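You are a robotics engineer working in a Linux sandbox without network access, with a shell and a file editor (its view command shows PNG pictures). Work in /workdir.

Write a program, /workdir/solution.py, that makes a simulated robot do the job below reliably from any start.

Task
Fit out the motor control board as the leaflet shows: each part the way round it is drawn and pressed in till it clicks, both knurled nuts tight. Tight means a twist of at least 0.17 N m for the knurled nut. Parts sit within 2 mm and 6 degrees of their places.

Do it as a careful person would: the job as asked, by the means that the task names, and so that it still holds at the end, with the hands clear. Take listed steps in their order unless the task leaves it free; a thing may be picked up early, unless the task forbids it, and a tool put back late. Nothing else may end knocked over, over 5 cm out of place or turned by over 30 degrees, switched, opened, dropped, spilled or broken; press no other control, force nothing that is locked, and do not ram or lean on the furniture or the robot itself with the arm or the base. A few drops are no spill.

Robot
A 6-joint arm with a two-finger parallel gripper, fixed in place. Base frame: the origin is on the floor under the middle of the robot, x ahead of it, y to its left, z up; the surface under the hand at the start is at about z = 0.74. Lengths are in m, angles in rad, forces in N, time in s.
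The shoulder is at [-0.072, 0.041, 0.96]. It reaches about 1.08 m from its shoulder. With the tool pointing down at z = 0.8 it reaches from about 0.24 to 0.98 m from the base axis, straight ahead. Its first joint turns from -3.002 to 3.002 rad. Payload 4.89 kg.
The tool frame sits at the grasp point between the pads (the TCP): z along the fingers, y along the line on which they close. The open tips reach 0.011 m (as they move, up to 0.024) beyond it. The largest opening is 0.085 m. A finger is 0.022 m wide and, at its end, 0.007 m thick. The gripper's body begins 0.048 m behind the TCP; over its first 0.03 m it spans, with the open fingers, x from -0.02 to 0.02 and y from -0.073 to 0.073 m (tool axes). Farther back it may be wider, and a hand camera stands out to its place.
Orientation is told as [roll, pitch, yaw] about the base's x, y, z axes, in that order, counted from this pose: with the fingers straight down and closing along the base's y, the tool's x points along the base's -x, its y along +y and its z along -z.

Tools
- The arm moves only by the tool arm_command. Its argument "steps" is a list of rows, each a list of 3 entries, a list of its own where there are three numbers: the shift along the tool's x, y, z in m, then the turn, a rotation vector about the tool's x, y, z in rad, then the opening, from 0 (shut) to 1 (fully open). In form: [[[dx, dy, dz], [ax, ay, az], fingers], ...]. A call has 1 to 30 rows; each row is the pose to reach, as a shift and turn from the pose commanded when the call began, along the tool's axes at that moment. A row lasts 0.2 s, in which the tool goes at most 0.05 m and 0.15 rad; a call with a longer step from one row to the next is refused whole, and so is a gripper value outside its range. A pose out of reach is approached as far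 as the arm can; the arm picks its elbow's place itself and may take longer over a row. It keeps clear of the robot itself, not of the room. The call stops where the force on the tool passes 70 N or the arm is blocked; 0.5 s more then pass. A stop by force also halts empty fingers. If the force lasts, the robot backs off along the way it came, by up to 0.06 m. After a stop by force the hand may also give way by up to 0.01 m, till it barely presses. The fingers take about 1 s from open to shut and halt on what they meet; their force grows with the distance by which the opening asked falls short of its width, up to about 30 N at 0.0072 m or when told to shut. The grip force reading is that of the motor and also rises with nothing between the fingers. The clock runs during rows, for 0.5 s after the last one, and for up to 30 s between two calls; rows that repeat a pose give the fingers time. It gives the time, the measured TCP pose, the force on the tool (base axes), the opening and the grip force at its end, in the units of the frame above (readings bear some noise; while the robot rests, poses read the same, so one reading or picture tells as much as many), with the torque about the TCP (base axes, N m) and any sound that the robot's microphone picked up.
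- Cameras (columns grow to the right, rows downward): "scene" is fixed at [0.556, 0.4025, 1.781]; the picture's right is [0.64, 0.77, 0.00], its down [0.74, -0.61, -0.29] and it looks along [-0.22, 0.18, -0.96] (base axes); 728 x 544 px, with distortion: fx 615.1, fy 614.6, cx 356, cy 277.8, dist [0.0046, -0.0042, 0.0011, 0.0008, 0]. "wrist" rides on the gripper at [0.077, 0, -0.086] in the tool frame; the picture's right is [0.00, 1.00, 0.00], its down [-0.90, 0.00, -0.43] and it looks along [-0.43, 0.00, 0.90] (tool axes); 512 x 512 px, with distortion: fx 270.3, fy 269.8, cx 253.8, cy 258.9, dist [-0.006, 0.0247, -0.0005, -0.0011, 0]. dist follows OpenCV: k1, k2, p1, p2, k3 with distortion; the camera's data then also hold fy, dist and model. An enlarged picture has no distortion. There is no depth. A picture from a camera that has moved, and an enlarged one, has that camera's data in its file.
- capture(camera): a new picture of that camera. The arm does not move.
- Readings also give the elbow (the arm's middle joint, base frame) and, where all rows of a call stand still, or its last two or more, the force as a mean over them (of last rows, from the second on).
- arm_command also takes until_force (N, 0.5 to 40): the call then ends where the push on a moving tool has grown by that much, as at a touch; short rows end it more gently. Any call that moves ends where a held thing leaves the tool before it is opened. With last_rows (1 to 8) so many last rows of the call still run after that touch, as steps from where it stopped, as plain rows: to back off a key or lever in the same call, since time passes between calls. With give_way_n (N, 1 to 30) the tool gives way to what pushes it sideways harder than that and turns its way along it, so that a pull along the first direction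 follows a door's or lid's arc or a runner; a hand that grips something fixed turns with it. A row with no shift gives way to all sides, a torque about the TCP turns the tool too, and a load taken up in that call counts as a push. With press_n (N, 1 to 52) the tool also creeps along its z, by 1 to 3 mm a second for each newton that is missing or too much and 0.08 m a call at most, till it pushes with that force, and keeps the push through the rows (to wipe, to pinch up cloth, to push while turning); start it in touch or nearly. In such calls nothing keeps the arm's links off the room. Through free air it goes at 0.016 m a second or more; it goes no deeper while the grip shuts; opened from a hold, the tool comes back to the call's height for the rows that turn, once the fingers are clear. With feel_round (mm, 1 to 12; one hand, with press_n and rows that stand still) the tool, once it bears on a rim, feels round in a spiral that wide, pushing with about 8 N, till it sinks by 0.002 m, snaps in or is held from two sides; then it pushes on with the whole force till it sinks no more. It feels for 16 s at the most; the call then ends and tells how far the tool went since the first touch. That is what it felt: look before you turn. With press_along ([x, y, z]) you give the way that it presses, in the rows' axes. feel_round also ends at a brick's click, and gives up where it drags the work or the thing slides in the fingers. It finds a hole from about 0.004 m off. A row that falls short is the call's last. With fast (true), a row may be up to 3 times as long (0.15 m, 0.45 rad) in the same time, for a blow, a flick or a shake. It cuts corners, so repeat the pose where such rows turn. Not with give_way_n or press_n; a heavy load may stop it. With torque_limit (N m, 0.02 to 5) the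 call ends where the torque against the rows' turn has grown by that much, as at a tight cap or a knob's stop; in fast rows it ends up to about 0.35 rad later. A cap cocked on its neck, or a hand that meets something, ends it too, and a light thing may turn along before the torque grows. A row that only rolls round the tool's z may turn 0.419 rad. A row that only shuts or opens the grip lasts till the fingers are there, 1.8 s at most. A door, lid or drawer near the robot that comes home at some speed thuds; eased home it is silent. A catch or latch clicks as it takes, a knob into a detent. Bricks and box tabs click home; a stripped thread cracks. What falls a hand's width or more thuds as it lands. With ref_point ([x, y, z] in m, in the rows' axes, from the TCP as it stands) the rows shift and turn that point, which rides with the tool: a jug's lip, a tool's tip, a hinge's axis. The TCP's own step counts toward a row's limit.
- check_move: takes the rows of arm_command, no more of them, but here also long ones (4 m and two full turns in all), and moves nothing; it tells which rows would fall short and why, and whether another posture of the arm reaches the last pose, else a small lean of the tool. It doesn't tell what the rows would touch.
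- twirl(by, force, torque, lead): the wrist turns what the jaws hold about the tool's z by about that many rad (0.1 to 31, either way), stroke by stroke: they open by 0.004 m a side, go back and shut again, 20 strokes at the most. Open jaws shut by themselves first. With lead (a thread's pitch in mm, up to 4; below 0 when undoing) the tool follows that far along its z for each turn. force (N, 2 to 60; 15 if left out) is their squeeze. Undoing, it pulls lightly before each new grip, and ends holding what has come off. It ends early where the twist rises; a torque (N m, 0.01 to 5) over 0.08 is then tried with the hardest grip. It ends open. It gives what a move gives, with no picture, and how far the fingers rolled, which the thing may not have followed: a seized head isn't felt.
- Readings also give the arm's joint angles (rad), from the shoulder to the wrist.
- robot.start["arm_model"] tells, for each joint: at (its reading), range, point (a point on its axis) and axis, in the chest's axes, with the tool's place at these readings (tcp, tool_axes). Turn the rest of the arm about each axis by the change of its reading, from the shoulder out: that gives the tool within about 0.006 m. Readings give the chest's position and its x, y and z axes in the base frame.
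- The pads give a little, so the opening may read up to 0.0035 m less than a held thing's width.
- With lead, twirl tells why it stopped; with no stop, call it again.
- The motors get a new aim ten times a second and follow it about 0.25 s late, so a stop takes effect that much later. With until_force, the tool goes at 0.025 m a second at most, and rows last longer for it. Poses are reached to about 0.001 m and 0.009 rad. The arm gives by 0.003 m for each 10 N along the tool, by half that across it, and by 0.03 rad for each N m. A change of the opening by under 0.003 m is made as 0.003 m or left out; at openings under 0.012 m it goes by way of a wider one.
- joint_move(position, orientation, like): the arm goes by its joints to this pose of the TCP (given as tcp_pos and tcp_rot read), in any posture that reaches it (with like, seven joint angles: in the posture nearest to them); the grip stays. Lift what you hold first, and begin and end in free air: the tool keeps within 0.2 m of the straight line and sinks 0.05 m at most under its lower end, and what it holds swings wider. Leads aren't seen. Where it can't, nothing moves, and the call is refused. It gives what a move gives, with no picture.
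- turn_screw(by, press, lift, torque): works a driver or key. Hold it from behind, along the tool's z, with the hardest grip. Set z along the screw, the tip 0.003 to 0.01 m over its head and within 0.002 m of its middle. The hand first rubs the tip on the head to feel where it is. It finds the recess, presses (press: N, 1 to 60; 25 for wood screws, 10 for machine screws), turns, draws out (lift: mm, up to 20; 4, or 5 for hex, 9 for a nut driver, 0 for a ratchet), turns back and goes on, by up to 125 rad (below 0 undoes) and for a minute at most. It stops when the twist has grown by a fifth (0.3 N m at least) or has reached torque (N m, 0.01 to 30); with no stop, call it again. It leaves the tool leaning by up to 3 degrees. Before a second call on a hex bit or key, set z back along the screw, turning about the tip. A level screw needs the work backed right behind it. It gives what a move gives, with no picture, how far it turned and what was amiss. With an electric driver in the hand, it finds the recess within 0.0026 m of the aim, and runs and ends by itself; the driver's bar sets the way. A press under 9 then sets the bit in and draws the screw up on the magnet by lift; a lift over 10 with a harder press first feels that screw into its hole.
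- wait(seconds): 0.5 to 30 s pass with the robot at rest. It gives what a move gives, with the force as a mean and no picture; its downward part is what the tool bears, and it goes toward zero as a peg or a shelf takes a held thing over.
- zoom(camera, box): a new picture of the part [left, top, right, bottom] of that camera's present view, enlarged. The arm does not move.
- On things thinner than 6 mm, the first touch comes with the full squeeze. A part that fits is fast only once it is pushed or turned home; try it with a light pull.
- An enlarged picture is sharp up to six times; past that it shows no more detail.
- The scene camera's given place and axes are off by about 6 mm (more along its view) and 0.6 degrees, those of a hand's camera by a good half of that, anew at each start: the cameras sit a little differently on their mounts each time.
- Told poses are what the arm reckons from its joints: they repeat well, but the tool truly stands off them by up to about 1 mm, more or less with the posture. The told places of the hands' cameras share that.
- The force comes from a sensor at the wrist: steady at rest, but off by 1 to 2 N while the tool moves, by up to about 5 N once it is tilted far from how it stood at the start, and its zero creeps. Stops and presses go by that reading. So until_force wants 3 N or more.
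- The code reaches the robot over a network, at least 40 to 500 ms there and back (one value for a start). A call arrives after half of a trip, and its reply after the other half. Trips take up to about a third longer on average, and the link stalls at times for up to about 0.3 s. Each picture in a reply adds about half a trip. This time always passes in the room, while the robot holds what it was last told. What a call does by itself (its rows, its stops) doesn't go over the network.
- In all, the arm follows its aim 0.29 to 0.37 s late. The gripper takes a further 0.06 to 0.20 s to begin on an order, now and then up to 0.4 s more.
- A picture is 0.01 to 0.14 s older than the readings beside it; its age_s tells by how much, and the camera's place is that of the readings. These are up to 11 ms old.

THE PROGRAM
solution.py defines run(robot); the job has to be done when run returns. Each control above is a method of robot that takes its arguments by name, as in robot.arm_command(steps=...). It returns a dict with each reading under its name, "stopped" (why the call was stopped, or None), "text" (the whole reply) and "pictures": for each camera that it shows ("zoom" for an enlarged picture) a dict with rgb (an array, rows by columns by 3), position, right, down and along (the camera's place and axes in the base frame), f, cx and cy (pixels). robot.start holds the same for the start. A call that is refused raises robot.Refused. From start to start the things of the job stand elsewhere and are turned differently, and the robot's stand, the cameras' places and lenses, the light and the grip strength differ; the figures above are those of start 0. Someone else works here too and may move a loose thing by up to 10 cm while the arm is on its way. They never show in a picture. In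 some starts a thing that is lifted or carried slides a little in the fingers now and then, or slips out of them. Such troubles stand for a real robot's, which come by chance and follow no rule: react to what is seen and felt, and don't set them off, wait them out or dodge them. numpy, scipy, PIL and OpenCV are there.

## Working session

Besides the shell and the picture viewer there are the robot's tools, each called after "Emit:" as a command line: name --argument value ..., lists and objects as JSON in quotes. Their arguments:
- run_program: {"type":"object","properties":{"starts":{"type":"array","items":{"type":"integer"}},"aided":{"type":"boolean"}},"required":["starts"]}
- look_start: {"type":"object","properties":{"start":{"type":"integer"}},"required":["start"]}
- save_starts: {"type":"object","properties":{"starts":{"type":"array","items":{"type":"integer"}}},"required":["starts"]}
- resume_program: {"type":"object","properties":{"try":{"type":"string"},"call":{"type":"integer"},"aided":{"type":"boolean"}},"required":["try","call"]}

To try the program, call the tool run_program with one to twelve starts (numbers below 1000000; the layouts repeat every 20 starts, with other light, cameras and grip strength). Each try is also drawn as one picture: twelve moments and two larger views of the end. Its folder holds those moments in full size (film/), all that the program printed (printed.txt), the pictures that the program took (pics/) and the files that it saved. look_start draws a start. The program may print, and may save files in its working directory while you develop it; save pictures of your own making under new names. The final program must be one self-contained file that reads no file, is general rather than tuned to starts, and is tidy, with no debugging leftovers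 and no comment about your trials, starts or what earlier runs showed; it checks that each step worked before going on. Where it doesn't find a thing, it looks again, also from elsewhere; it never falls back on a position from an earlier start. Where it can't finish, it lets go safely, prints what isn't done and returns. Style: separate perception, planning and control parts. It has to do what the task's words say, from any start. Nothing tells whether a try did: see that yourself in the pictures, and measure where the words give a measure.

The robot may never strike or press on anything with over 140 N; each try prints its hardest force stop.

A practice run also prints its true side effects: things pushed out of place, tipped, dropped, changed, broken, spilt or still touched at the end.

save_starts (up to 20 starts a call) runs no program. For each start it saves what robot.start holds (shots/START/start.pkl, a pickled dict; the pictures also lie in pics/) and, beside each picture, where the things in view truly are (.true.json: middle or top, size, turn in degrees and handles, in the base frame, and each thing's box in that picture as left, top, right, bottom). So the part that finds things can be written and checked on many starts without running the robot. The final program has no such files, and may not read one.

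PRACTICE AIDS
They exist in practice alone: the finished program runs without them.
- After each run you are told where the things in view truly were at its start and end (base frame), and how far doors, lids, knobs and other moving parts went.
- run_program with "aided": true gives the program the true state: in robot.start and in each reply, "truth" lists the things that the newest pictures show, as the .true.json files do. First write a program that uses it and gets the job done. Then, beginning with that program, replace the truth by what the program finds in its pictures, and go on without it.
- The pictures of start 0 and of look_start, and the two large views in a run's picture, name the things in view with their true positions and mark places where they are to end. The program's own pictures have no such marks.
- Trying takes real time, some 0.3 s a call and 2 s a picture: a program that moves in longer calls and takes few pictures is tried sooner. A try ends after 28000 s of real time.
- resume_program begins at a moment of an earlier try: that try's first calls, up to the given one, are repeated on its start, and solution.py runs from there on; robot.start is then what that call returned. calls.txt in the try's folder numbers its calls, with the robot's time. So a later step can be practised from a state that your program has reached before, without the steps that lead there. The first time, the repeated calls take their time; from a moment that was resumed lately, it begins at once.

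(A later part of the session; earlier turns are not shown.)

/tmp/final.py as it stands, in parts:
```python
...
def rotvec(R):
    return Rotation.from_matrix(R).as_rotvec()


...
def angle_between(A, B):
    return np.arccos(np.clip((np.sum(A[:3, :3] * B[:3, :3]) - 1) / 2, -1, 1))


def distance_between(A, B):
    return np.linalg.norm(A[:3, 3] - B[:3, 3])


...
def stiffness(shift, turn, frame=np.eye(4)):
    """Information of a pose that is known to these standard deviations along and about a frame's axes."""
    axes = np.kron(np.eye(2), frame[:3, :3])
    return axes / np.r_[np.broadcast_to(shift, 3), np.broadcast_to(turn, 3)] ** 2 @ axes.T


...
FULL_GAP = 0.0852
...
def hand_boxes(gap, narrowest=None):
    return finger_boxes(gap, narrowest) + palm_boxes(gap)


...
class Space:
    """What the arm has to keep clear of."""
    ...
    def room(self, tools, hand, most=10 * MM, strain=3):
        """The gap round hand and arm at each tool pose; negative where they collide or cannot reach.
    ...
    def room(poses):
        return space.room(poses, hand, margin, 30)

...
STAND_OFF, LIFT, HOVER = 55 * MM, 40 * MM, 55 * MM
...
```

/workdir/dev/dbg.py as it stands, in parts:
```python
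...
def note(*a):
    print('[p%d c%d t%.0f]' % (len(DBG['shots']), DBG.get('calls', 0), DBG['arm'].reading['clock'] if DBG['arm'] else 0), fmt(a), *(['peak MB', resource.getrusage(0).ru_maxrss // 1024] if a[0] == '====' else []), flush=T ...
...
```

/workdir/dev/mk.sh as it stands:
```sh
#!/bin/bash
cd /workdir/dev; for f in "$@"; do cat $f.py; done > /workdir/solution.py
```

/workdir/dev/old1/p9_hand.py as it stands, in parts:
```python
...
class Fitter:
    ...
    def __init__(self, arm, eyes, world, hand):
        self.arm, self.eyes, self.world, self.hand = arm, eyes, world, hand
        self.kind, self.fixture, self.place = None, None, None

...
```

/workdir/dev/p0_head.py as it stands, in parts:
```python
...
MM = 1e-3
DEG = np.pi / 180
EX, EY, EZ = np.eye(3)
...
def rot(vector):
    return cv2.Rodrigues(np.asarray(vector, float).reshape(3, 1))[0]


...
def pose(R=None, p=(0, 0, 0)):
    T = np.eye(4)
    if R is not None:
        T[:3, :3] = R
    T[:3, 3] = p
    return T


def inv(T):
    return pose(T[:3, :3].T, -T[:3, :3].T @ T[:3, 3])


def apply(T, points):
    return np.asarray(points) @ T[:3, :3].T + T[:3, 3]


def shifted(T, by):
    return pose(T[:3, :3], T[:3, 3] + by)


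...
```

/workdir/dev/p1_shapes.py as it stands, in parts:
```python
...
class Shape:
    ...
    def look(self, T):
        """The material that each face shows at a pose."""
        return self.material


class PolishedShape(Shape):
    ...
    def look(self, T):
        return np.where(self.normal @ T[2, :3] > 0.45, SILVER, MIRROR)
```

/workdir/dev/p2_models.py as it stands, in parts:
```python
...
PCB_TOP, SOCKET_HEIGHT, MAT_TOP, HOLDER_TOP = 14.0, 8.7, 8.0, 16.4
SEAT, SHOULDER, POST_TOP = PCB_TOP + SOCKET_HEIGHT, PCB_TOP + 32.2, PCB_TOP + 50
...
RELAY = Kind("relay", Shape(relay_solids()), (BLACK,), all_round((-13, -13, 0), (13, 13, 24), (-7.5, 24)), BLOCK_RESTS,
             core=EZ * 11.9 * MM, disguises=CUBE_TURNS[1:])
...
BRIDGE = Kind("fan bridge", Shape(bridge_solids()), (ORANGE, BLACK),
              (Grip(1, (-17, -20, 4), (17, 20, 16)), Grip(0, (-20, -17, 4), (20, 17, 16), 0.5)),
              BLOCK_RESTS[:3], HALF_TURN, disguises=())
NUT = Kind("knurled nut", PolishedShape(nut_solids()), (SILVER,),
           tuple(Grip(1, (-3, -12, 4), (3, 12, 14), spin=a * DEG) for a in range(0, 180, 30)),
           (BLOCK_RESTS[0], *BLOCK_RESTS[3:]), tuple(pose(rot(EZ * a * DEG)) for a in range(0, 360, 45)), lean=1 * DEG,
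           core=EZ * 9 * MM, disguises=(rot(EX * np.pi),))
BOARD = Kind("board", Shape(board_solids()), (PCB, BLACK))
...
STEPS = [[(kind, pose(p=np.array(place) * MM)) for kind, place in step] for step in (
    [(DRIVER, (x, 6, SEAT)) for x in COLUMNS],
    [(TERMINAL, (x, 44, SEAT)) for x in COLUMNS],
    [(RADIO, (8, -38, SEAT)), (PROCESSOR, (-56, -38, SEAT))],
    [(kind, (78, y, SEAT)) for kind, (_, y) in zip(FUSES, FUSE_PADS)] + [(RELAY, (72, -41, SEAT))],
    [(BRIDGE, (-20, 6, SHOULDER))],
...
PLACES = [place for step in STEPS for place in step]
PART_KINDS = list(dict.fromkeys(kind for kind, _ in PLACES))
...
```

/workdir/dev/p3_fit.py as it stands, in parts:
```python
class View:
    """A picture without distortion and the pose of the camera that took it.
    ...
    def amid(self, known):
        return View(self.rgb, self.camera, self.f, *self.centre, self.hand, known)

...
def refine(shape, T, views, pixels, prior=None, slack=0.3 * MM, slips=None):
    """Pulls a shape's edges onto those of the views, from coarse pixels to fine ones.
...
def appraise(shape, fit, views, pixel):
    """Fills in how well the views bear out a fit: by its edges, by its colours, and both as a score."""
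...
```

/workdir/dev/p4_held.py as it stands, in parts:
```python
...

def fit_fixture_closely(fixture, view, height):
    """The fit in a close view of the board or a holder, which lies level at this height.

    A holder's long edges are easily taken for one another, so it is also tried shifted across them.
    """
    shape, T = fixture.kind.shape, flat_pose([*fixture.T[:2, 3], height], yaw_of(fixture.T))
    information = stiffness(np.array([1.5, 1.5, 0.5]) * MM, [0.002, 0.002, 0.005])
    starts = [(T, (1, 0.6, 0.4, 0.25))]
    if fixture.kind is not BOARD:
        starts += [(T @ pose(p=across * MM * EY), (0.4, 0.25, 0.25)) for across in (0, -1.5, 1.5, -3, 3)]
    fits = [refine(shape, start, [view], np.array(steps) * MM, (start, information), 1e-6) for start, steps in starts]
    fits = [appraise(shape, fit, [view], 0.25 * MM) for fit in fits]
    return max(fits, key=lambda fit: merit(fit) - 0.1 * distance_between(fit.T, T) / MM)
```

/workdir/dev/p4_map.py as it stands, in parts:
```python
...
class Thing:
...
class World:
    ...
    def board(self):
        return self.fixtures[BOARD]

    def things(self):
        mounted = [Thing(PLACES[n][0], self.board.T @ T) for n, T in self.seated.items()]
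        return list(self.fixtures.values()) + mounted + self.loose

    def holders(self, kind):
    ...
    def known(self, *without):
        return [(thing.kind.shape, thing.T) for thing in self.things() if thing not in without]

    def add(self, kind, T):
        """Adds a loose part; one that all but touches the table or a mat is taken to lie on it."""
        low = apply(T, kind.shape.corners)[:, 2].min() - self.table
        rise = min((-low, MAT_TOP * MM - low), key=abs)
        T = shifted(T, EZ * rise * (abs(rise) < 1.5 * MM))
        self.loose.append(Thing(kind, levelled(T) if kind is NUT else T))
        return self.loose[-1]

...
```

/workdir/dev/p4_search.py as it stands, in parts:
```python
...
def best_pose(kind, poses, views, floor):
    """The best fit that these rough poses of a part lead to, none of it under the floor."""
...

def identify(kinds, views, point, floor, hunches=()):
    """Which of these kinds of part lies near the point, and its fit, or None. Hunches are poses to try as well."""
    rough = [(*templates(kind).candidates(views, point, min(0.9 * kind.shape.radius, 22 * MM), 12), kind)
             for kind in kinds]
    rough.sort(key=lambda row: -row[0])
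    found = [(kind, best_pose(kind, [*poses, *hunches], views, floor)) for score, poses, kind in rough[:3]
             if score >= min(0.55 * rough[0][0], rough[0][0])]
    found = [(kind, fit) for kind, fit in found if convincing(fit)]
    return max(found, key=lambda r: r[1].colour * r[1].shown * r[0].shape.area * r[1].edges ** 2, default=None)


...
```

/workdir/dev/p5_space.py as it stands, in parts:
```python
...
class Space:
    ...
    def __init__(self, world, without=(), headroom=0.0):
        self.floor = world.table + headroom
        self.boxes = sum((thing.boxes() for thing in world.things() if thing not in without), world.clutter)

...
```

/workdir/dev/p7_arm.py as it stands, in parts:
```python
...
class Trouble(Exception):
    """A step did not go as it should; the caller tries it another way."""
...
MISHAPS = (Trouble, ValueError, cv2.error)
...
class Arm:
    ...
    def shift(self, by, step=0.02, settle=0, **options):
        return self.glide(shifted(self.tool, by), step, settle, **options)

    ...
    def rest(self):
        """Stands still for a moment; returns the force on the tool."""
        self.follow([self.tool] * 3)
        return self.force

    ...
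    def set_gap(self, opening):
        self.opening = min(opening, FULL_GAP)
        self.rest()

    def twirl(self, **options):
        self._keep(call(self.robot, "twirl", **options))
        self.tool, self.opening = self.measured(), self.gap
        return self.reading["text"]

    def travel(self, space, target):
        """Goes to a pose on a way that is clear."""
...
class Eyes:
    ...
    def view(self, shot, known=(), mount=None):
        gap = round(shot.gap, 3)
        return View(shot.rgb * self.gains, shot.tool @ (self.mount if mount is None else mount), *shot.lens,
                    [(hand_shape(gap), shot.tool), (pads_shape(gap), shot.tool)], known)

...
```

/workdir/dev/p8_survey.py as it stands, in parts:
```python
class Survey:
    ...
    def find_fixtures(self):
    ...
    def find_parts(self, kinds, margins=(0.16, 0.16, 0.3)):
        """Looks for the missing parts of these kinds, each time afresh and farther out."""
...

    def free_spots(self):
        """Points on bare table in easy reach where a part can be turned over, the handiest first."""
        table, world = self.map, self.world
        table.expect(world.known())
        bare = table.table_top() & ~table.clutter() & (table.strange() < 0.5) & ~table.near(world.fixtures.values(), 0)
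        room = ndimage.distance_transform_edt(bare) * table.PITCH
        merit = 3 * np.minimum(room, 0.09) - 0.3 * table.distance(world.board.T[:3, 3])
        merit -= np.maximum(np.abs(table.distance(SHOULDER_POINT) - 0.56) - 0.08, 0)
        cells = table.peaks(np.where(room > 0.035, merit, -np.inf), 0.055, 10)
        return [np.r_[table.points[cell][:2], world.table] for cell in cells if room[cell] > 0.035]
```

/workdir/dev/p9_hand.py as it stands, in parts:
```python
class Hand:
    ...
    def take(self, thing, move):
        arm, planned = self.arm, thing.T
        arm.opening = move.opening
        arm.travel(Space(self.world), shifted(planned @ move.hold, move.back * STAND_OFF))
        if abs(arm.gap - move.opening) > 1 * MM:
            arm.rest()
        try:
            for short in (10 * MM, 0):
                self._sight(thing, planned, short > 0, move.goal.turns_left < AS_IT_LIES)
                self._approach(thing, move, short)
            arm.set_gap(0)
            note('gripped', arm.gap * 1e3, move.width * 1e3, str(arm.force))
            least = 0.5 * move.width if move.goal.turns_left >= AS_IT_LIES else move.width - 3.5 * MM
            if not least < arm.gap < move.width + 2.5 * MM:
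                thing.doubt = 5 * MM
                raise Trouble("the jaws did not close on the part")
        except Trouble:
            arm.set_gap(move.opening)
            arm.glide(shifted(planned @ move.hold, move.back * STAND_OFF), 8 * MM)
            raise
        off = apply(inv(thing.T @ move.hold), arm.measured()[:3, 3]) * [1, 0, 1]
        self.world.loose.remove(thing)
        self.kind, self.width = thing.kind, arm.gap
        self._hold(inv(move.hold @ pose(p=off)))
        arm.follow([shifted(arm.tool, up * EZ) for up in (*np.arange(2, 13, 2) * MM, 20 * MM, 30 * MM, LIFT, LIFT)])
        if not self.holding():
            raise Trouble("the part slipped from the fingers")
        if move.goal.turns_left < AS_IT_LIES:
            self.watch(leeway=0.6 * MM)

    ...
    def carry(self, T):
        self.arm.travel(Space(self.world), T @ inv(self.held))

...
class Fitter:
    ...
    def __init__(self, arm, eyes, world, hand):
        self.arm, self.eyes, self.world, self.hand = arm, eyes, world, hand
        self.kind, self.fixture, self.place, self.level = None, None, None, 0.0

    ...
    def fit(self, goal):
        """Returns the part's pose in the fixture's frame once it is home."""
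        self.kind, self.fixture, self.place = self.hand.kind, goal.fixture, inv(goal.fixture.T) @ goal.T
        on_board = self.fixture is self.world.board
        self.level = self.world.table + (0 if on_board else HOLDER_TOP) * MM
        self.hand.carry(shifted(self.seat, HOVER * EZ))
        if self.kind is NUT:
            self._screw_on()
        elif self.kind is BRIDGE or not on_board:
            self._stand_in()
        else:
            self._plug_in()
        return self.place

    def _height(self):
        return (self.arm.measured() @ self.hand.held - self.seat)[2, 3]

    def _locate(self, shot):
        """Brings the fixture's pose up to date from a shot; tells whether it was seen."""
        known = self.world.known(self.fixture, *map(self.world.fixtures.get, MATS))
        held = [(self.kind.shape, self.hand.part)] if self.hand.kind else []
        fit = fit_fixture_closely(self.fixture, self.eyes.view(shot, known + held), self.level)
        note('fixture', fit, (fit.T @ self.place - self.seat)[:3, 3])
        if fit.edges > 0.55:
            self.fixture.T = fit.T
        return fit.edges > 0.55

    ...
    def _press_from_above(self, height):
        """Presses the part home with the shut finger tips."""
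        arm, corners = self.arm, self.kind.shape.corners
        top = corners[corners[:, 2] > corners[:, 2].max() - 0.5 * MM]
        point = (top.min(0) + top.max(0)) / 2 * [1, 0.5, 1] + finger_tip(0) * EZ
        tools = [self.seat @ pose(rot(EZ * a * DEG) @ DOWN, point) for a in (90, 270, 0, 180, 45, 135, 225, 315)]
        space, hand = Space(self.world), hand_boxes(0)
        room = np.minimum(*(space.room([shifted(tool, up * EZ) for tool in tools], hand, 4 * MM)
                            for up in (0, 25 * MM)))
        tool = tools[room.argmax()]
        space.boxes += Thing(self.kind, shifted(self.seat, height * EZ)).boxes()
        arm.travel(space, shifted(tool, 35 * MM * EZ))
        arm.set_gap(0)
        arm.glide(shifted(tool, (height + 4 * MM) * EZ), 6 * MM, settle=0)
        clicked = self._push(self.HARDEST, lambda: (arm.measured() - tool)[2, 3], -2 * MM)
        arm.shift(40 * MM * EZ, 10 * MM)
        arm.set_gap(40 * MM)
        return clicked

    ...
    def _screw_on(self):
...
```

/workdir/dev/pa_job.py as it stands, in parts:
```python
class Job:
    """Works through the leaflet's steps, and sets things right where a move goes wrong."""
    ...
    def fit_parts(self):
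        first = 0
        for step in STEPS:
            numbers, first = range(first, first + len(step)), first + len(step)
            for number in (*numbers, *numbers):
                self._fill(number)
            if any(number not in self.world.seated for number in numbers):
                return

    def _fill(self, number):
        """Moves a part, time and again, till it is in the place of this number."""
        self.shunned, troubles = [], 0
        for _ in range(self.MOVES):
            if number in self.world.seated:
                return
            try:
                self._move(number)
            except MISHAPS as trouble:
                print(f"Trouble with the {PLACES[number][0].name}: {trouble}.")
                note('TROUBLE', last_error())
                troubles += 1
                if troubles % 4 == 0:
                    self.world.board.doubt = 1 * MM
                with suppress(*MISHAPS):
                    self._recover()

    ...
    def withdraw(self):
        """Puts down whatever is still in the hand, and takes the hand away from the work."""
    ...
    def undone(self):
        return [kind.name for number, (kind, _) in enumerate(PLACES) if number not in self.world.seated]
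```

View /tmp/a.png

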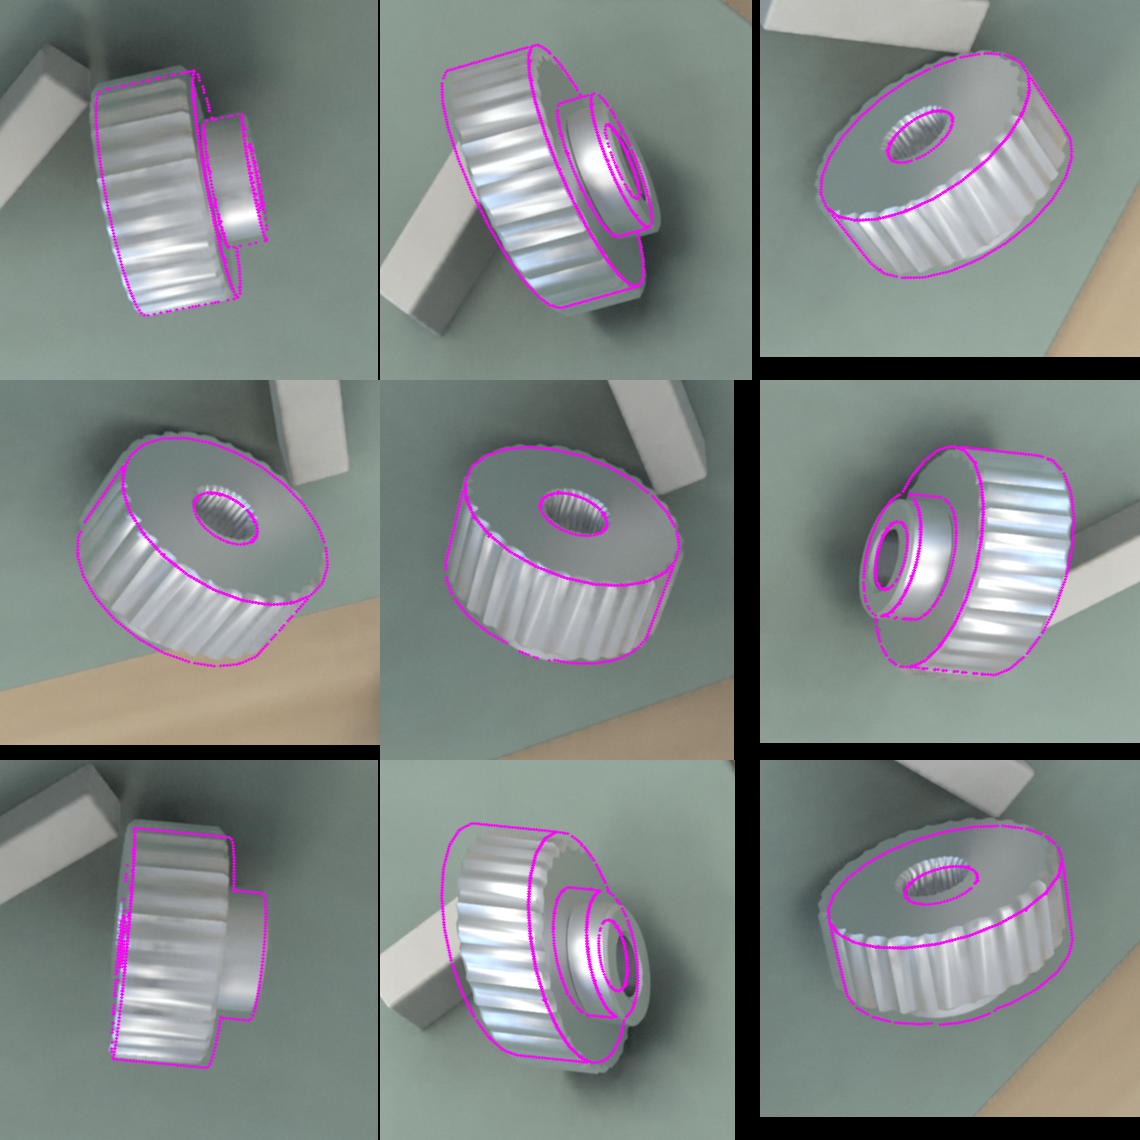

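```bash
cd /workdir/dev; python3 - <<'E'
def sub(f,a,b):
    s=open(f).read(); assert s.count(a)==1,(f,a,s.count(a)); open(f,'w').write(s.replace(a,b))
# nut on its rim
sub('p4_search.py','''def identify(kinds''','''def on_edge(kind, T):
    """Poses of a nut that stands on its rim near T; its templates only know how it looks when it lies flat."""
    turns = [rot(EZ * a * DEG) @ rot(EY * np.pi / 2) for a in range(0, 360, 30) if kind is NUT]
    return [pose(R, apply(T, kind.shape.middle) - R @ kind.shape.middle) for R in turns]


def identify(kinds''')
sub('p4_search.py','''    found = [(kind, best_pose(kind, [*poses, *hunches], views, floor)) for score, poses, kind in rough[:3]
             if score >= min(0.55 * rough[0][0], rough[0][0])]
''','''    found = [(kind, best_pose(kind, [*poses, *hunches, *on_edge(kind, poses[0])], views, floor))
             for score, poses, kind in rough[:3] if score >= min(0.55 * rough[0][0], rough[0][0])]
''')
# fingers finish their stroke first
sub('p7_arm.py','''    def twirl(self''','''    def set_gap_freely(self, space, opening):
        """Sets the opening of the empty hand, having risen till nothing is in the fingers' way."""
        if abs(self.gap - opening) > 1 * MM:
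            stroke = hand_boxes(max(self.gap, opening), min(self.gap, opening))
            tools = [shifted(self.tool, up * MM * EZ) for up in range(0, 70, 10)]
            first = np.argmax(space.room(tools, stroke, 4 * MM, 30).round(4))
            if first:
                self.travel(space, tools[first])
            self.set_gap(opening)

    def twirl(self''')
sub('p9_hand.py','''        arm, planned = self.arm, thing.T
        arm.opening = move.opening
        arm.travel(Space(self.world), shifted(planned @ move.hold, move.back * STAND_OFF))
        if abs(arm.gap - move.opening) > 1 * MM:
            arm.rest()
''','''        arm, planned, space = self.arm, thing.T, Space(self.world)
        arm.set_gap_freely(space, move.opening)
        arm.travel(space, shifted(planned @ move.hold, move.back * STAND_OFF))
''')
sub('p4_held.py','''def fit_fixture_closely(''','''def steadied(view, board):
    """The view with its camera moved so that it shows the board just where that is taken to lie."""
    fit = refine(BOARD.shape, board, [view], np.array([1.5, 1, 0.6, 0.4, 0.3]) * MM,
                 (board, stiffness(2 * MM, 0.006)), 1e-6)
    back = board @ inv(fit.T)
    return View(view.rgb, back @ view.camera, view.f, *view.centre, [(shape, back @ T) for shape, T in view.hand])


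def fit_mounted(kind, seat, views):
    """The fit of a part that was put into a seat, and may have been knocked askew since."""
    information = stiffness(np.array([1.5, 1.5, 2]) * MM, [0.1, 0.1, 0.03], seat)
    knocks = [pose(rot(axis * 10 * DEG), 2 * MM * EZ) for axis in (EX, -EX, EY, -EY)] + [pose(p=4 * MM * EZ)]
    pixels = np.array([0.6, 0.45, 0.3, 0.3]) * MM
    fits = [refine(kind.shape, T, views, pixels, (T, information), 0.2 * MM) for T in seat @ [np.eye(4), *knocks]]
    return max((appraise(kind.shape, fit, views, pixels[-1]) for fit in fits), key=merit)


def fit_fixture_closely(''')
E
sed -n 1,200p p0_head.py | grep -n "^def \|^[A-Z]"; grep -n "^def " p1_shapes.py
```

```text
3:The file has five parts: geometry helpers, shape models, perception, planning and control.
4:Lengths are in metres, except in the model tables, which are in millimetres.
17:MM = 1e-3
18:DEG = np.pi / 180
19:EX, EY, EZ = np.eye(3)
20:DOWN = np.diag([-1.0, 1.0, -1.0])
21:TABLE_HEIGHT = 0.74
28:def unit(v):
33:def rot(vector):
37:def rotvec(R):
41:def pose(R=None, p=(0, 0, 0)):
49:def inv(T):
53:def apply(T, points):
57:def shifted(T, by):
61:def flat_pose(p, yaw):
65:def yaw_of(T):
69:def angle_between(A, B):
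73:def distance_between(A, B):
77:def turn_onto(a, b):
16:def prism(outline, z0, z1, material, bevel=0.0, taper=0.0):
29:def rectangle(x, y, lx, ly):
33:def rounded(x, y, lx, ly, radius, steps=3):
39:def circle(x, y, diameter, n=16):
44:def block(x, y, lx, ly, z0, z1, material, bevel=0.0, taper=0.0):
48:def decal(outline, z, material):
54:def tube(outer, inner, z0, z1, material, chamfer=None, lining=None):
67:def socket(x, y, lx, ly, z0, z1, material, wall=1.8, rim=0.8):
```

```bash
cd /workdir/dev; python3 - <<'E'
def sub(f,a,b):
    s=open(f).read(); assert s.count(a)==1,(f,a,s.count(a)); open(f,'w').write(s.replace(a,b))
sub('p4_map.py','''    def things(self):
        mounted = [Thing(PLACES[n][0], self.board.T @ T) for n, T in self.seated.items()]
        return list(self.fixtures.values()) + mounted + self.loose
''','''    def things(self, *without):
        """All things but the given ones, which for parts on the board are given by number."""
        mounted = [Thing(PLACES[n][0], self.board.T @ T) for n, T in self.seated.items() if n not in without]
        return [thing for thing in (*self.fixtures.values(), *mounted, *self.loose) if thing not in without]
''')
sub('p4_map.py','''for thing in self.things() if thing not in without]''','''for thing in self.things(*without)]''')
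sub('p5_space.py','''for thing in world.things() if thing not in without)''','''for thing in world.things(*without))''')
sub('p8_survey.py','''    def free_spots(self):''','''    def review_board(self):
        """Looks at the plugged parts from several sides; returns, by number, the poses of those that are not home."""
        world, amiss = self.world, {}
        for side in (-1, 1):
            shots = self.eyes.look(apply(world.board.T, np.array([45 * side, 0, SEAT]) * MM), 0.075, 0.22, 3)
            views = [steadied(self.eyes.view(shot, world.known()), world.board.T) for shot in shots]
            for number, place in world.seated.items():
                kind, seat = PLACES[number][0], world.board.T @ place
                if len(views) > 1 and side * place[0, 3] > 0 and kind not in (BRIDGE, NUT):
                    fit = fit_mounted(kind, seat, [view.amid(world.known(number)) for view in views])
                    note('review', number, kind.name, fit, (inv(seat) @ fit.T)[:3, 3], str(rotvec((inv(seat) @ fit.T)[:3, :3]) / DEG))
                    askew = angle_between(fit.T, seat) > 5 * DEG or distance_between(fit.T, seat) > 1.8 * MM
                    if fit.shown > 0.4 and (askew or fit.edges < 0.45):
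                        amiss[number] = fit.T
        return amiss

    def free_spots(self):''')
sub('p9_hand.py','''        self.kind, self.fixture, self.place = self.hand.kind, goal.fixture, inv(goal.fixture.T) @ goal.T
        on_board = self.fixture is self.world.board
        self.level = self.world.table + (0 if on_board else HOLDER_TOP) * MM
        self.hand.carry(shifted(self.seat, HOVER * EZ))
        if self.kind is NUT:
            self._screw_on()
        elif self.kind is BRIDGE or not on_board:
''','''        self.kind, self.fixture, self.place = self.hand.kind, goal.fixture, inv(goal.fixture.T) @ goal.T
        self.hand.carry(shifted(self.seat, HOVER * EZ))
        if self.kind is NUT:
            self._screw_on()
        elif self.kind is BRIDGE or self.fixture is not self.world.board:
''')
sub('p9_hand.py','''    def _height(self):''','''    def press_again(self, kind, place, T):
        """Presses on a part that stands at T, loose in its place on the board."""
        self.kind, self.fixture, self.place = kind, self.world.board, place
        self._press_from_above(apply(inv(self.seat) @ T, kind.shape.corners)[:, 2].max() - kind.shape.high[2])

    def _height(self):''')
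sub('p9_hand.py','''self.kind, self.fixture, self.place, self.level = None, None, None, 0.0''','''self.kind, self.fixture, self.place = None, None, None''')
sub('p9_hand.py','''        fit = fit_fixture_closely(self.fixture, self.eyes.view(shot, known + held), self.level)
''','''        level = self.world.table + (0 if self.fixture is self.world.board else HOLDER_TOP) * MM
        fit = fit_fixture_closely(self.fixture, self.eyes.view(shot, known + held), level)
''')
sub('p9_hand.py','''        tool = tools[room.argmax()]
''','''        note('press room', room.max() * 1e3)
        if room.max() < -1 * MM:
            raise Trouble(f"there is no room to press on the {self.kind.name}")
        tool = tools[room.argmax()]
''')
sub('p9_hand.py','''        arm.travel(space, shifted(tool, 35 * MM * EZ))
        arm.set_gap(0)
''','''        arm.set_gap_freely(space, 0)
        arm.travel(space, shifted(tool, (height + 25 * MM) * EZ))
''')
sub('pa_job.py','''            if any(number not in self.world.seated for number in numbers):
                return
''','''            if step in (STEPS[3], STEPS[-1]):
                self._review()
            if len(self.world.seated) < first:
                return
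''')
sub('pa_job.py','''    def _fill(self, number):''','''    def _review(self):
        """Sets right any part that has been knocked since it went in: by pressing it, or else by fitting it anew."""
        world = self.world
        amiss = self.survey.review_board()
        for number, T in amiss.items():
            kind, place = PLACES[number][0], world.seated.pop(number)
            print(f"The {kind.name} is no longer home.")
            with suppress(*MISHAPS):
                self.fitter.press_again(kind, place, T)
            world.seated[number] = place
        for number, T in self.survey.review_board().items() if amiss else ():
            del world.seated[number]
            world.add(PLACES[number][0], T).doubt = 2 * MM
            self._fill(number)

    def _fill(self, number):''')
E
python3 - <<'E'
import glob,os
z=[l.split()[0] for l in open('/workdir/runs/025_start102/calls.txt') if 'zoom' in l]
p=sorted(int(os.path.basename(f).split('_')[0]) for f in glob.glob('/workdir/runs/025_start102/pics/*_zoom.png'))
print(len(z),len(p),dict(zip(p,z))[1055])
E
grep -n "step in" pa_job.py
```

```text
262 262 993
22:        for step in STEPS:
26:            if step in (STEPS[3], STEPS[-1]):
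```

```bash
cd /workdir/dev; python3 - <<'E'
def sub(f,a,b):
    s=open(f).read(); assert s.count(a)==1,(f,a,s.count(a)); open(f,'w').write(s.replace(a,b))
sub('p9_hand.py','''        arm.set_gap_freely(space, 0)
        arm.travel(space, shifted(tool, (height + 25 * MM) * EZ))
''','''        arm.travel(space, shifted(tool, 35 * MM * EZ))
        arm.set_gap(0)
''')
sub('pa_job.py','''            if step in (STEPS[3], STEPS[-1]):
                self._review()
            if len(self.world.seated) < first:
''','''            if step[-1][0] in (RELAY, NUT):
                self._review()
            if len(self.world.seated) < first:
''')
E
cat > xr.py <<'E'

def run(robot):
    job=Job(robot); w=job.world
    job.arm.shift(0.15*EZ); job.arm.set_gap(FULL_GAP)
    job.survey.find_fixtures()
    w.seated={n:PLACES[n][1] for n in range(14)}
    job.survey.find_parts(PART_KINDS,(0.16,0.16)); w.spots=job.survey.free_spots()
    first=14
    job._review()
    for n in (14,15,16): job._fill(n)
    job._review()
    job.withdraw(); print(job.undone())
E
./mk.sh $(cat base.txt) xr dbg xf; python3 -c "import sys; sys.path.insert(0,'/workdir'); import solution"
```

```text
(no output)
```

Emit:
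resume_program --try "025_start102" --call 993 --aided true

```text
start 102: the program crashed; ended at 1857 s after 0 calls; force stops 0; side effects: none; picture: runs/026_start102/film.png
truly, at the start (base frame, m): control board chassis middle [0.638, 0.335, 0.771], turned -90.0 degrees; fan bridge middle [0.777, 0.026, 0.757], turned -15.0 degrees; motor driver middle [0.573, 0.714, 0.75], turned 174.0 degrees; terminal block middle [0.523, 0.484, 0.749], turned 56.0 degrees; motor driver middle [0.507, 0.689, 0.748], turned -133.0 degrees; terminal block middle [0.616, 0.581, 0.754], turned -173.0 degrees; motor driver middle [0.547, 0.576, 0.756], turned 162.0 degrees; terminal block middle [0.699, 0.562, 0.754], turned -15.0 degrees; motor driver middle [0.517, 0.395, 0.751], turned -6.0 degrees; terminal block middle [0.471, 0.555, 0.746], turned -137.0 degrees; flat fuse middle [0.728, 0.197, 0.75], turned 109.0 degrees; flat fuse middle [0.654, 0.205, 0.75], turned 142.0 degrees; flat fuse middle [0.736, 0.125, 0.75], turned -118.0 degrees; relay middle [0.489, 0.215, 0.753], turned -6.0 degrees; processor card middle [0.686, 0.657, 0.756], turned -15.0 degrees; radio card middle [0.715, 0.525, 0.768], turned -90.0 degrees
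truly, at the end (base frame, m): control board chassis middle [0.639, 0.333, 0.771], turned -90.0 degrees; fan bridge middle [0.777, 0.026, 0.757], turned -15.0 degrees; motor driver middle [0.645, 0.306, 0.767], turned -90.0 degrees; terminal block middle [0.682, 0.402, 0.769], turned -90.0 degrees; motor driver middle [0.644, 0.402, 0.767], turned -90.0 degrees; terminal block middle [0.683, 0.338, 0.769], turned -90.0 degrees; motor driver middle [0.645, 0.37, 0.767], turned -89.0 degrees; terminal block middle [0.683, 0.306, 0.769], turned -90.0 degrees; motor driver middle [0.645, 0.338, 0.767], turned -89.0 degrees; terminal block middle [0.683, 0.37, 0.769], turned -90.0 degrees; flat fuse middle [0.685, 0.256, 0.766], turned 90.0 degrees; flat fuse middle [0.658, 0.256, 0.766], turned 90.0 degrees; flat fuse middle [0.631, 0.256, 0.766], turned 90.0 degrees; relay middle [0.598, 0.261, 0.771], turned -90.0 degrees; processor card middle [0.6, 0.39, 0.768], turned -89.0 degrees; radio card middle [0.6, 0.323, 0.776], turned -91.0 degrees
Traceback (most recent call last):
  File "solution.py", line 2756, in run
    try: _run(Counted(robot))
         ~~~~^^^^^^^^^^^^^^^^
  File "solution.py", line 2705, in run
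    job=Job(robot); w=job.world
  File "solution.py", line 2752, in _i
    def _i(self,robot): _init(self,robot); DBG['arm']=self.arm; DBG['job']=self
                        ~~~~~^^^^^^^^^^^^
  File "solution.py", line 2570, in __init__
    self.eyes = Eyes(robot, self.arm, self.world)
                ~~~~^^^^^^^^^^^^^^^^^^^^^^^^^^^^^
  File "solution.py", line 1987, in __init__
    picture = robot.start["pictures"]["wrist"]
              ~~~~~~~~~~~~~~~~~~~~~~~^^^^^^^^^
KeyError: 'wrist'

During handling of the above exception, another exception occurred:

Traceback (most recent call last):
  File "solution.py", line 2758, in run
    job=DBG['job']; save_state(job.eyes,job.world); print('pics',len(DBG['shots']),'real',int(time.time()-t0),'cpu',int(time.process_time()),'peak MB',resource.getrusage(0).ru_maxrss//1024)
        ~~~^^^^^^^
KeyError: 'job'
```

```bash
cd /workdir/dev; sed -i 's/    job=Job(robot); w=job.world/    robot.start=dict(robot.start,pictures=robot.capture(camera="wrist")["pictures"])\n    job=Job(robot); w=job.world/' xr.py; ./mk.sh $(cat base.txt) xr dbg xf; cat xr.py
```

```text
def run(robot):
    robot.start=dict(robot.start,pictures=robot.capture(camera="wrist")["pictures"])
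    job=Job(robot); w=job.world
    job.arm.shift(0.15*EZ); job.arm.set_gap(FULL_GAP)
    job.survey.find_fixtures()
    w.seated={n:PLACES[n][1] for n in range(14)}
    job.survey.find_parts(PART_KINDS,(0.16,0.16)); w.spots=job.survey.free_spots()
    first=14
    job._review()
    for n in (14,15,16): job._fill(n)
    job._review()
    job.withdraw(); print(job.undone())
```

Emit:
resume_program --try "025_start102" --call 993 --aided true

```text
start 102: the program ran to its end; ended at 2577 s after 213 calls; force stops 0; side effects: none; picture: runs/027_start102/film.png
truly, at the start (base frame, m): control board chassis middle [0.638, 0.335, 0.771], turned -90.0 degrees; fan bridge middle [0.777, 0.026, 0.757], turned -15.0 degrees; motor driver middle [0.573, 0.714, 0.75], turned 174.0 degrees; terminal block middle [0.523, 0.484, 0.749], turned 56.0 degrees; motor driver middle [0.507, 0.689, 0.748], turned -133.0 degrees; terminal block middle [0.616, 0.581, 0.754], turned -173.0 degrees; motor driver middle [0.547, 0.576, 0.756], turned 162.0 degrees; terminal block middle [0.699, 0.562, 0.754], turned -15.0 degrees; motor driver middle [0.517, 0.395, 0.751], turned -6.0 degrees; terminal block middle [0.471, 0.555, 0.746], turned -137.0 degrees; flat fuse middle [0.728, 0.197, 0.75], turned 109.0 degrees; flat fuse middle [0.654, 0.205, 0.75], turned 142.0 degrees; flat fuse middle [0.736, 0.125, 0.75], turned -118.0 degrees; relay middle [0.489, 0.215, 0.753], turned -6.0 degrees; processor card middle [0.686, 0.657, 0.756], turned -15.0 degrees; radio card middle [0.715, 0.525, 0.768], turned -90.0 degrees
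truly, at the end (base frame, m): control board chassis middle [0.639, 0.334, 0.771], turned -90.0 degrees; fan bridge middle [0.645, 0.354, 0.794], turned 90.0 degrees; motor driver middle [0.645, 0.306, 0.767], turned -90.0 degrees; terminal block middle [0.682, 0.402, 0.769], turned -90.0 degrees; motor driver middle [0.644, 0.402, 0.767], turned -90.0 degrees; terminal block middle [0.683, 0.338, 0.769], turned -90.0 degrees; motor driver middle [0.644, 0.37, 0.767], turned -90.0 degrees; terminal block middle [0.683, 0.306, 0.769], turned -90.0 degrees; motor driver middle [0.645, 0.338, 0.767], turned -89.0 degrees; terminal block middle [0.683, 0.37, 0.769], turned -90.0 degrees; flat fuse middle [0.685, 0.256, 0.766], turned 90.0 degrees; flat fuse middle [0.658, 0.255, 0.766], turned 90.0 degrees; flat fuse middle [0.631, 0.256, 0.766], turned 90.0 degrees; relay middle [0.598, 0.261, 0.771], turned -90.0 degrees; processor card middle [0.6, 0.39, 0.768], turned -89.0 degrees; radio card middle [0.6, 0.325, 0.774], turned -90.0 degrees
The radio card is no longer home.
[]
pics 65 real 775 cpu 49 peak MB 402
```

```bash
cd /workdir/runs/027_start102; grep -a "review\|press\|====" notes.txt | cut -c1-190 | head -75
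```

```text
[p32 c72 t2009] review 0 motor driver fit(s6.05 c2.09 e0.94 sh1.10 [645.4 403.  761.8] tilt 0) [-0.1  0.  -0.5] [0.1 0.3 0.1]
[p32 c72 t2009] review 1 motor driver fit(s6.07 c2.04 e0.95 sh1.12 [645.5 371.  761.8] tilt 0) [-0.2  0.  -0.5] [0.3 0.1 0.2]
[p32 c72 t2009] review 2 motor driver fit(s6.07 c2.03 e0.94 sh1.14 [645.5 339.1 761.9] tilt 1) [-0.2  0.  -0.5] [ 0.5 -0.   0.4]
[p32 c72 t2009] review 4 terminal block fit(s5.47 c1.25 e0.95 sh1.32 [683.5 402.9 762.5] tilt 1) [-0.   0.1  0.1] [ 0.6  0.3 -0.5]
[p32 c72 t2009] review 5 terminal block fit(s5.42 c1.22 e0.95 sh1.33 [683.6 370.9 762.5] tilt 1) [0.  0.2 0.2] [ 0.6 -0.   0.1]
[p32 c72 t2009] review 6 terminal block fit(s5.39 c1.20 e0.97 sh1.26 [683.6 338.9 762.5] tilt 1) [0.  0.1 0.2] [ 0.6 -0.3 -0.1]
[p32 c72 t2009] review 9 processor card fit(s4.10 c1.13 e0.73 sh1.04 [601.3 391.  762.2] tilt 0) [-0.2 -0.1 -0.1] [-0.  -0.1  0.3]
[p35 c78 t2021] review 3 motor driver fit(s6.26 c2.11 e0.94 sh1.18 [645.4 307.1 761.9] tilt 1) [-0.3 -0.1 -0.5] [-0.   0.6  0.1]
[p35 c78 t2021] review 7 terminal block fit(s5.70 c1.30 e0.94 sh1.50 [683.8 306.9 762.3] tilt 2) [-0.   0.3  0. ] [ 1.5  0.2 -0. ]
[p35 c78 t2021] review 8 radio card fit(s5.39 c1.72 e0.92 sh0.99 [601.4 326.2 764.1] tilt 11) [ 0.6 -0.1  1.8] [-0.  10.7 -1.4]
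[p35 c78 t2021] review 10 yellow fuse fit(s6.66 c2.51 e0.99 sh1.08 [631.6 257.  762. ] tilt 0) [-0.2 -0.  -0.3] [ 0.1 -0.4  0.2]
[p35 c78 t2021] review 11 blue fuse fit(s5.75 c2.03 e0.94 sh0.97 [658.5 256.9 762. ] tilt 1) [-0.  -0.1 -0.3] [-0.1 -0.8  0.2]
[p35 c78 t2021] review 12 red fuse fit(s6.98 c2.43 e0.98 sh1.26 [685.6 257.  762. ] tilt 1) [-0.1  0.  -0.3] [ 0.5  0.4 -0.2]
[p35 c78 t2021] review 13 relay fit(s5.66 c1.29 e0.96 sh1.41 [598.6 262.7 762.8] tilt 0) [ 0.  -0.   0.5] [-0.  -0.2 -0.2]
[p35 c78 t2021] press room 4.00
[p35 c85 t2038]   press 3.25 [-0.2 -0.   0.9] 
[p35 c86 t2039]   press 3.05 [-0.1  0.   2.3] 
[p35 c87 t2040]   press 2.95 [-0.1  0.4  6. ] 
[p35 c88 t2042]   press 2.35 [-0.   1.   7.6] 
[p35 c89 t2043]   press 1.95 [-0.   1.7  8.6] 
[p35 c90 t2044]   press 1.45 [-0.1  2.8 10.7] 
[p35 c91 t2046]   press 0.85 [-0.1  3.7 12.2] 
[p35 c92 t2047]   press 0.45 [ 0.1  4.7 13.7] 
[p35 c93 t2048]   press -0.25 [ 0.1  5.1 14.5] 
[p35 c94 t2050]   press -0.45 [ 0.   4.6 16.1] 
[p35 c95 t2051]   press -0.75 [ 0.2  3.8 18.6] 
[p35 c96 t2053]   press -0.85 [ 0.4  2.6 20.8] 
[p35 c97 t2054]   press -1.25 [ 0.3  2.5 23.7] 
[p35 c98 t2055]   press -1.65 [ 0.4  1.4 26.2] 
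[p38 c109 t2072] review 0 motor driver fit(s6.07 c2.17 e0.93 sh1.08 [645.3 403.  761.8] tilt 0) [-0.2 -0.1 -0.5] [-0.2  0.4 -0.1]
[p38 c109 t2072] review 1 motor driver fit(s5.98 c2.13 e0.93 sh1.06 [645.3 371.  761.8] tilt 0) [-0.2 -0.1 -0.5] [-0.1  0.2  0.1]
[p38 c109 t2072] review 2 motor driver fit(s5.86 c2.04 e0.93 sh1.05 [645.4 339.1 761.8] tilt 0) [-0.2 -0.1 -0.5] [0.1 0.2 0.2]
[p38 c109 t2072] review 4 terminal block fit(s5.30 c1.27 e0.95 sh1.17 [683.5 402.9 762.4] tilt 1) [-0.   0.2  0.1] [ 0.7  0.1 -0.6]
[p38 c109 t2072] review 5 terminal block fit(s5.26 c1.21 e0.97 sh1.14 [683.6 370.9 762.5] tilt 1) [0.  0.2 0.1] [ 0.6 -0.1  0.2]
[p38 c109 t2072] review 6 terminal block fit(s5.11 c1.19 e0.94 sh1.12 [683.6 338.9 762.4] tilt 1) [0.  0.1 0.1] [ 0.5 -0.   0.3]
[p38 c109 t2072] review 9 processor card fit(s4.57 c1.23 e0.77 sh1.21 [601.3 390.9 762.4] tilt 0) [-0.2 -0.1  0.1] [ 0.1 -0.2  0.2]
[p41 c115 t2083] review 3 motor driver fit(s5.56 c1.99 e0.94 sh0.91 [645.4 307.  761.9] tilt 1) [-0.2 -0.1 -0.5] [-0.1  0.7 -0.2]
[p41 c115 t2083] review 7 terminal block fit(s5.47 c1.21 e0.96 sh1.34 [683.6 306.8 762.3] tilt 1) [ 0.1  0.1 -0. ] [ 0.6  0.2 -0.1]
[p41 c115 t2083] review 10 yellow fuse fit(s5.83 c2.24 e0.98 sh0.84 [631.6 257.  762.1] tilt 0) [-0.2 -0.  -0.2] [ 0.2 -0.2 -0.6]
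[p41 c115 t2083] review 11 blue fuse fit(s5.93 c2.00 e0.98 sh1.01 [658.7 256.7 762.1] tilt 1) [ 0.1  0.  -0.2] [ 0.6 -1.3 -0.3]
[p41 c115 t2083] review 12 red fuse fit(s6.26 c2.24 e0.97 sh1.06 [685.7 257.  762. ] tilt 1) [-0.   0.1 -0.3] [0.5 0.3 0. ]
[p41 c115 t2083] review 13 relay fit(s5.78 c1.32 e0.97 sh1.45 [598.6 262.6 762.8] tilt 0) [ 0.1 -0.1  0.5] [ 0.  -0.2 -0.2]
[p41 c115 t2083] review 8 radio card fit(s4.63 c1.24 e0.85 sh1.00 [601.3 326.2 762.2] tilt 0) [ 0.5 -0.2 -0.1] [-0.2  0.  -0.9]
[p41 c115 t2083] ==== 14 fan bridge lean 7 -0 left -1 True 40.00 50.00 0.54 peak MB 402
[p46 c134 t2118]   press 0.18 [-1.2 -1.2  2.7] 
[p46 c135 t2119]   press -0.12 [-0.9 -0.1  4.6] 
[p46 c136 t2120]   press -0.12 [-1.4 -0.5  7.1] 
[p47 c141 t2127] ==== 15 knurled nut lean -1 -0 left -1 True 24.00 34.00 3.73 peak MB 402
[p52 c160 t2160]   press 11.28 [ 0.1 -0.3  0.2] 
[p52 c161 t2161]   press 11.08 [ 0.  -0.5  2.1] 
[p52 c162 t2163]   press 8.68 [-0.2 -1.   3. ] 
[p53 c169 t2342] ==== 16 knurled nut lean -1 0 left -1 True 24.00 34.00 3.74 peak MB 402
[p58 c189 t2375]   press 8.45 [-0.5 -0.6  0.4] 
[p58 c190 t2376]   press 7.75 [-0.6 -2.9  1.2] 
[p58 c191 t2378]   press 6.55 [-1.  -1.3  0.2] 
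[p58 c192 t2379]   press 5.25 [-1.5 -1.4  1.7] 
[p58 c193 t2380]   press 5.16 [-1.4 -1.1  4.8] 
[p62 c206 t2562] review 0 motor driver fit(s4.21 c1.27 e0.87 sh0.59 [645.2 403.1 761.7] tilt 1) [-0.2 -0.1 -0.9] [-0.3  0.6 -0. ]
[p62 c206 t2562] review 1 motor driver fit(s3.80 c0.90 e0.85 sh0.44 [645.  371.1 761.7] tilt 1) [-0.2 -0.2 -0.9] [-0.3  0.9 -0.2]
[p62 c206 t2562] review 2 motor driver fit(s2.69 c0.08 e0.67 sh0.13 [644.9 338.7 763.5] tilt 12) [ 0.2 -0.4  1. ] [-11.9  -3.1   2.3]
[p62 c206 t2562] review 4 terminal block fit(s5.29 c1.27 e0.94 sh1.20 [683.3 402.9 762.5] tilt 0) [-0.   0.1 -0. ] [ 0.5  0.2 -0.6]
[p62 c206 t2562] review 5 terminal block fit(s5.05 c1.04 e0.95 sh1.18 [683.4 370.9 762.5] tilt 0) [0.  0.1 0. ] [0.6 0.1 0.2]
[p62 c206 t2562] review 6 terminal block fit(s4.79 c1.25 e0.94 sh0.81 [683.4 338.8 762.5] tilt 0) [0.1 0.1 0. ] [ 0.4 -0.   0.2]
[p62 c206 t2562] review 9 processor card fit(s3.87 c1.06 e0.73 sh0.88 [601.1 391.1 762.4] tilt 0) [-0.2 -0.1 -0.2] [ 0.1 -0.   0.2]
[p65 c212 t2574] review 3 motor driver fit(s4.25 c1.41 e0.85 sh0.61 [645.1 307.1 761.9] tilt 1) [-0.2 -0.2 -0.6] [-1.2  0.6  0.2]
[p65 c212 t2574] review 7 terminal block fit(s5.37 c1.12 e0.93 sh1.45 [683.4 306.9 762.5] tilt 0) [ 0.   0.1 -0. ] [ 0.5  0.2 -0. ]
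[p65 c212 t2574] review 10 yellow fuse fit(s6.54 c2.34 e1.00 sh1.09 [631.3 257.2 762.3] tilt 0) [-0.3  0.  -0.2] [ 0.3 -0.1  0.3]
[p65 c212 t2574] review 11 blue fuse fit(s5.22 c1.64 e0.96 sh0.85 [658.3 256.6 762.3] tilt 0) [ 0.3 -0.1 -0.2] [ 0.3 -0.2  0. ]
[p65 c212 t2574] review 12 red fuse fit(s7.10 c2.53 e0.97 sh1.28 [685.3 257.  762.2] tilt 0) [-0.1 -0.  -0.3] [0.4 0.2 0. ]
[p65 c212 t2574] review 13 relay fit(s5.46 c1.49 e0.93 sh1.15 [598.6 262.7 762.9] tilt 1) [0.2 0.3 0.3] [ 0.7 -0.2  0. ]
[p65 c212 t2574] review 8 radio card fit(s5.27 c1.93 e0.89 sh0.88 [601.2 326.4 762.4] tilt 0) [ 0.4 -0.1 -0.3] [ 0.  -0.  -0.8]
```

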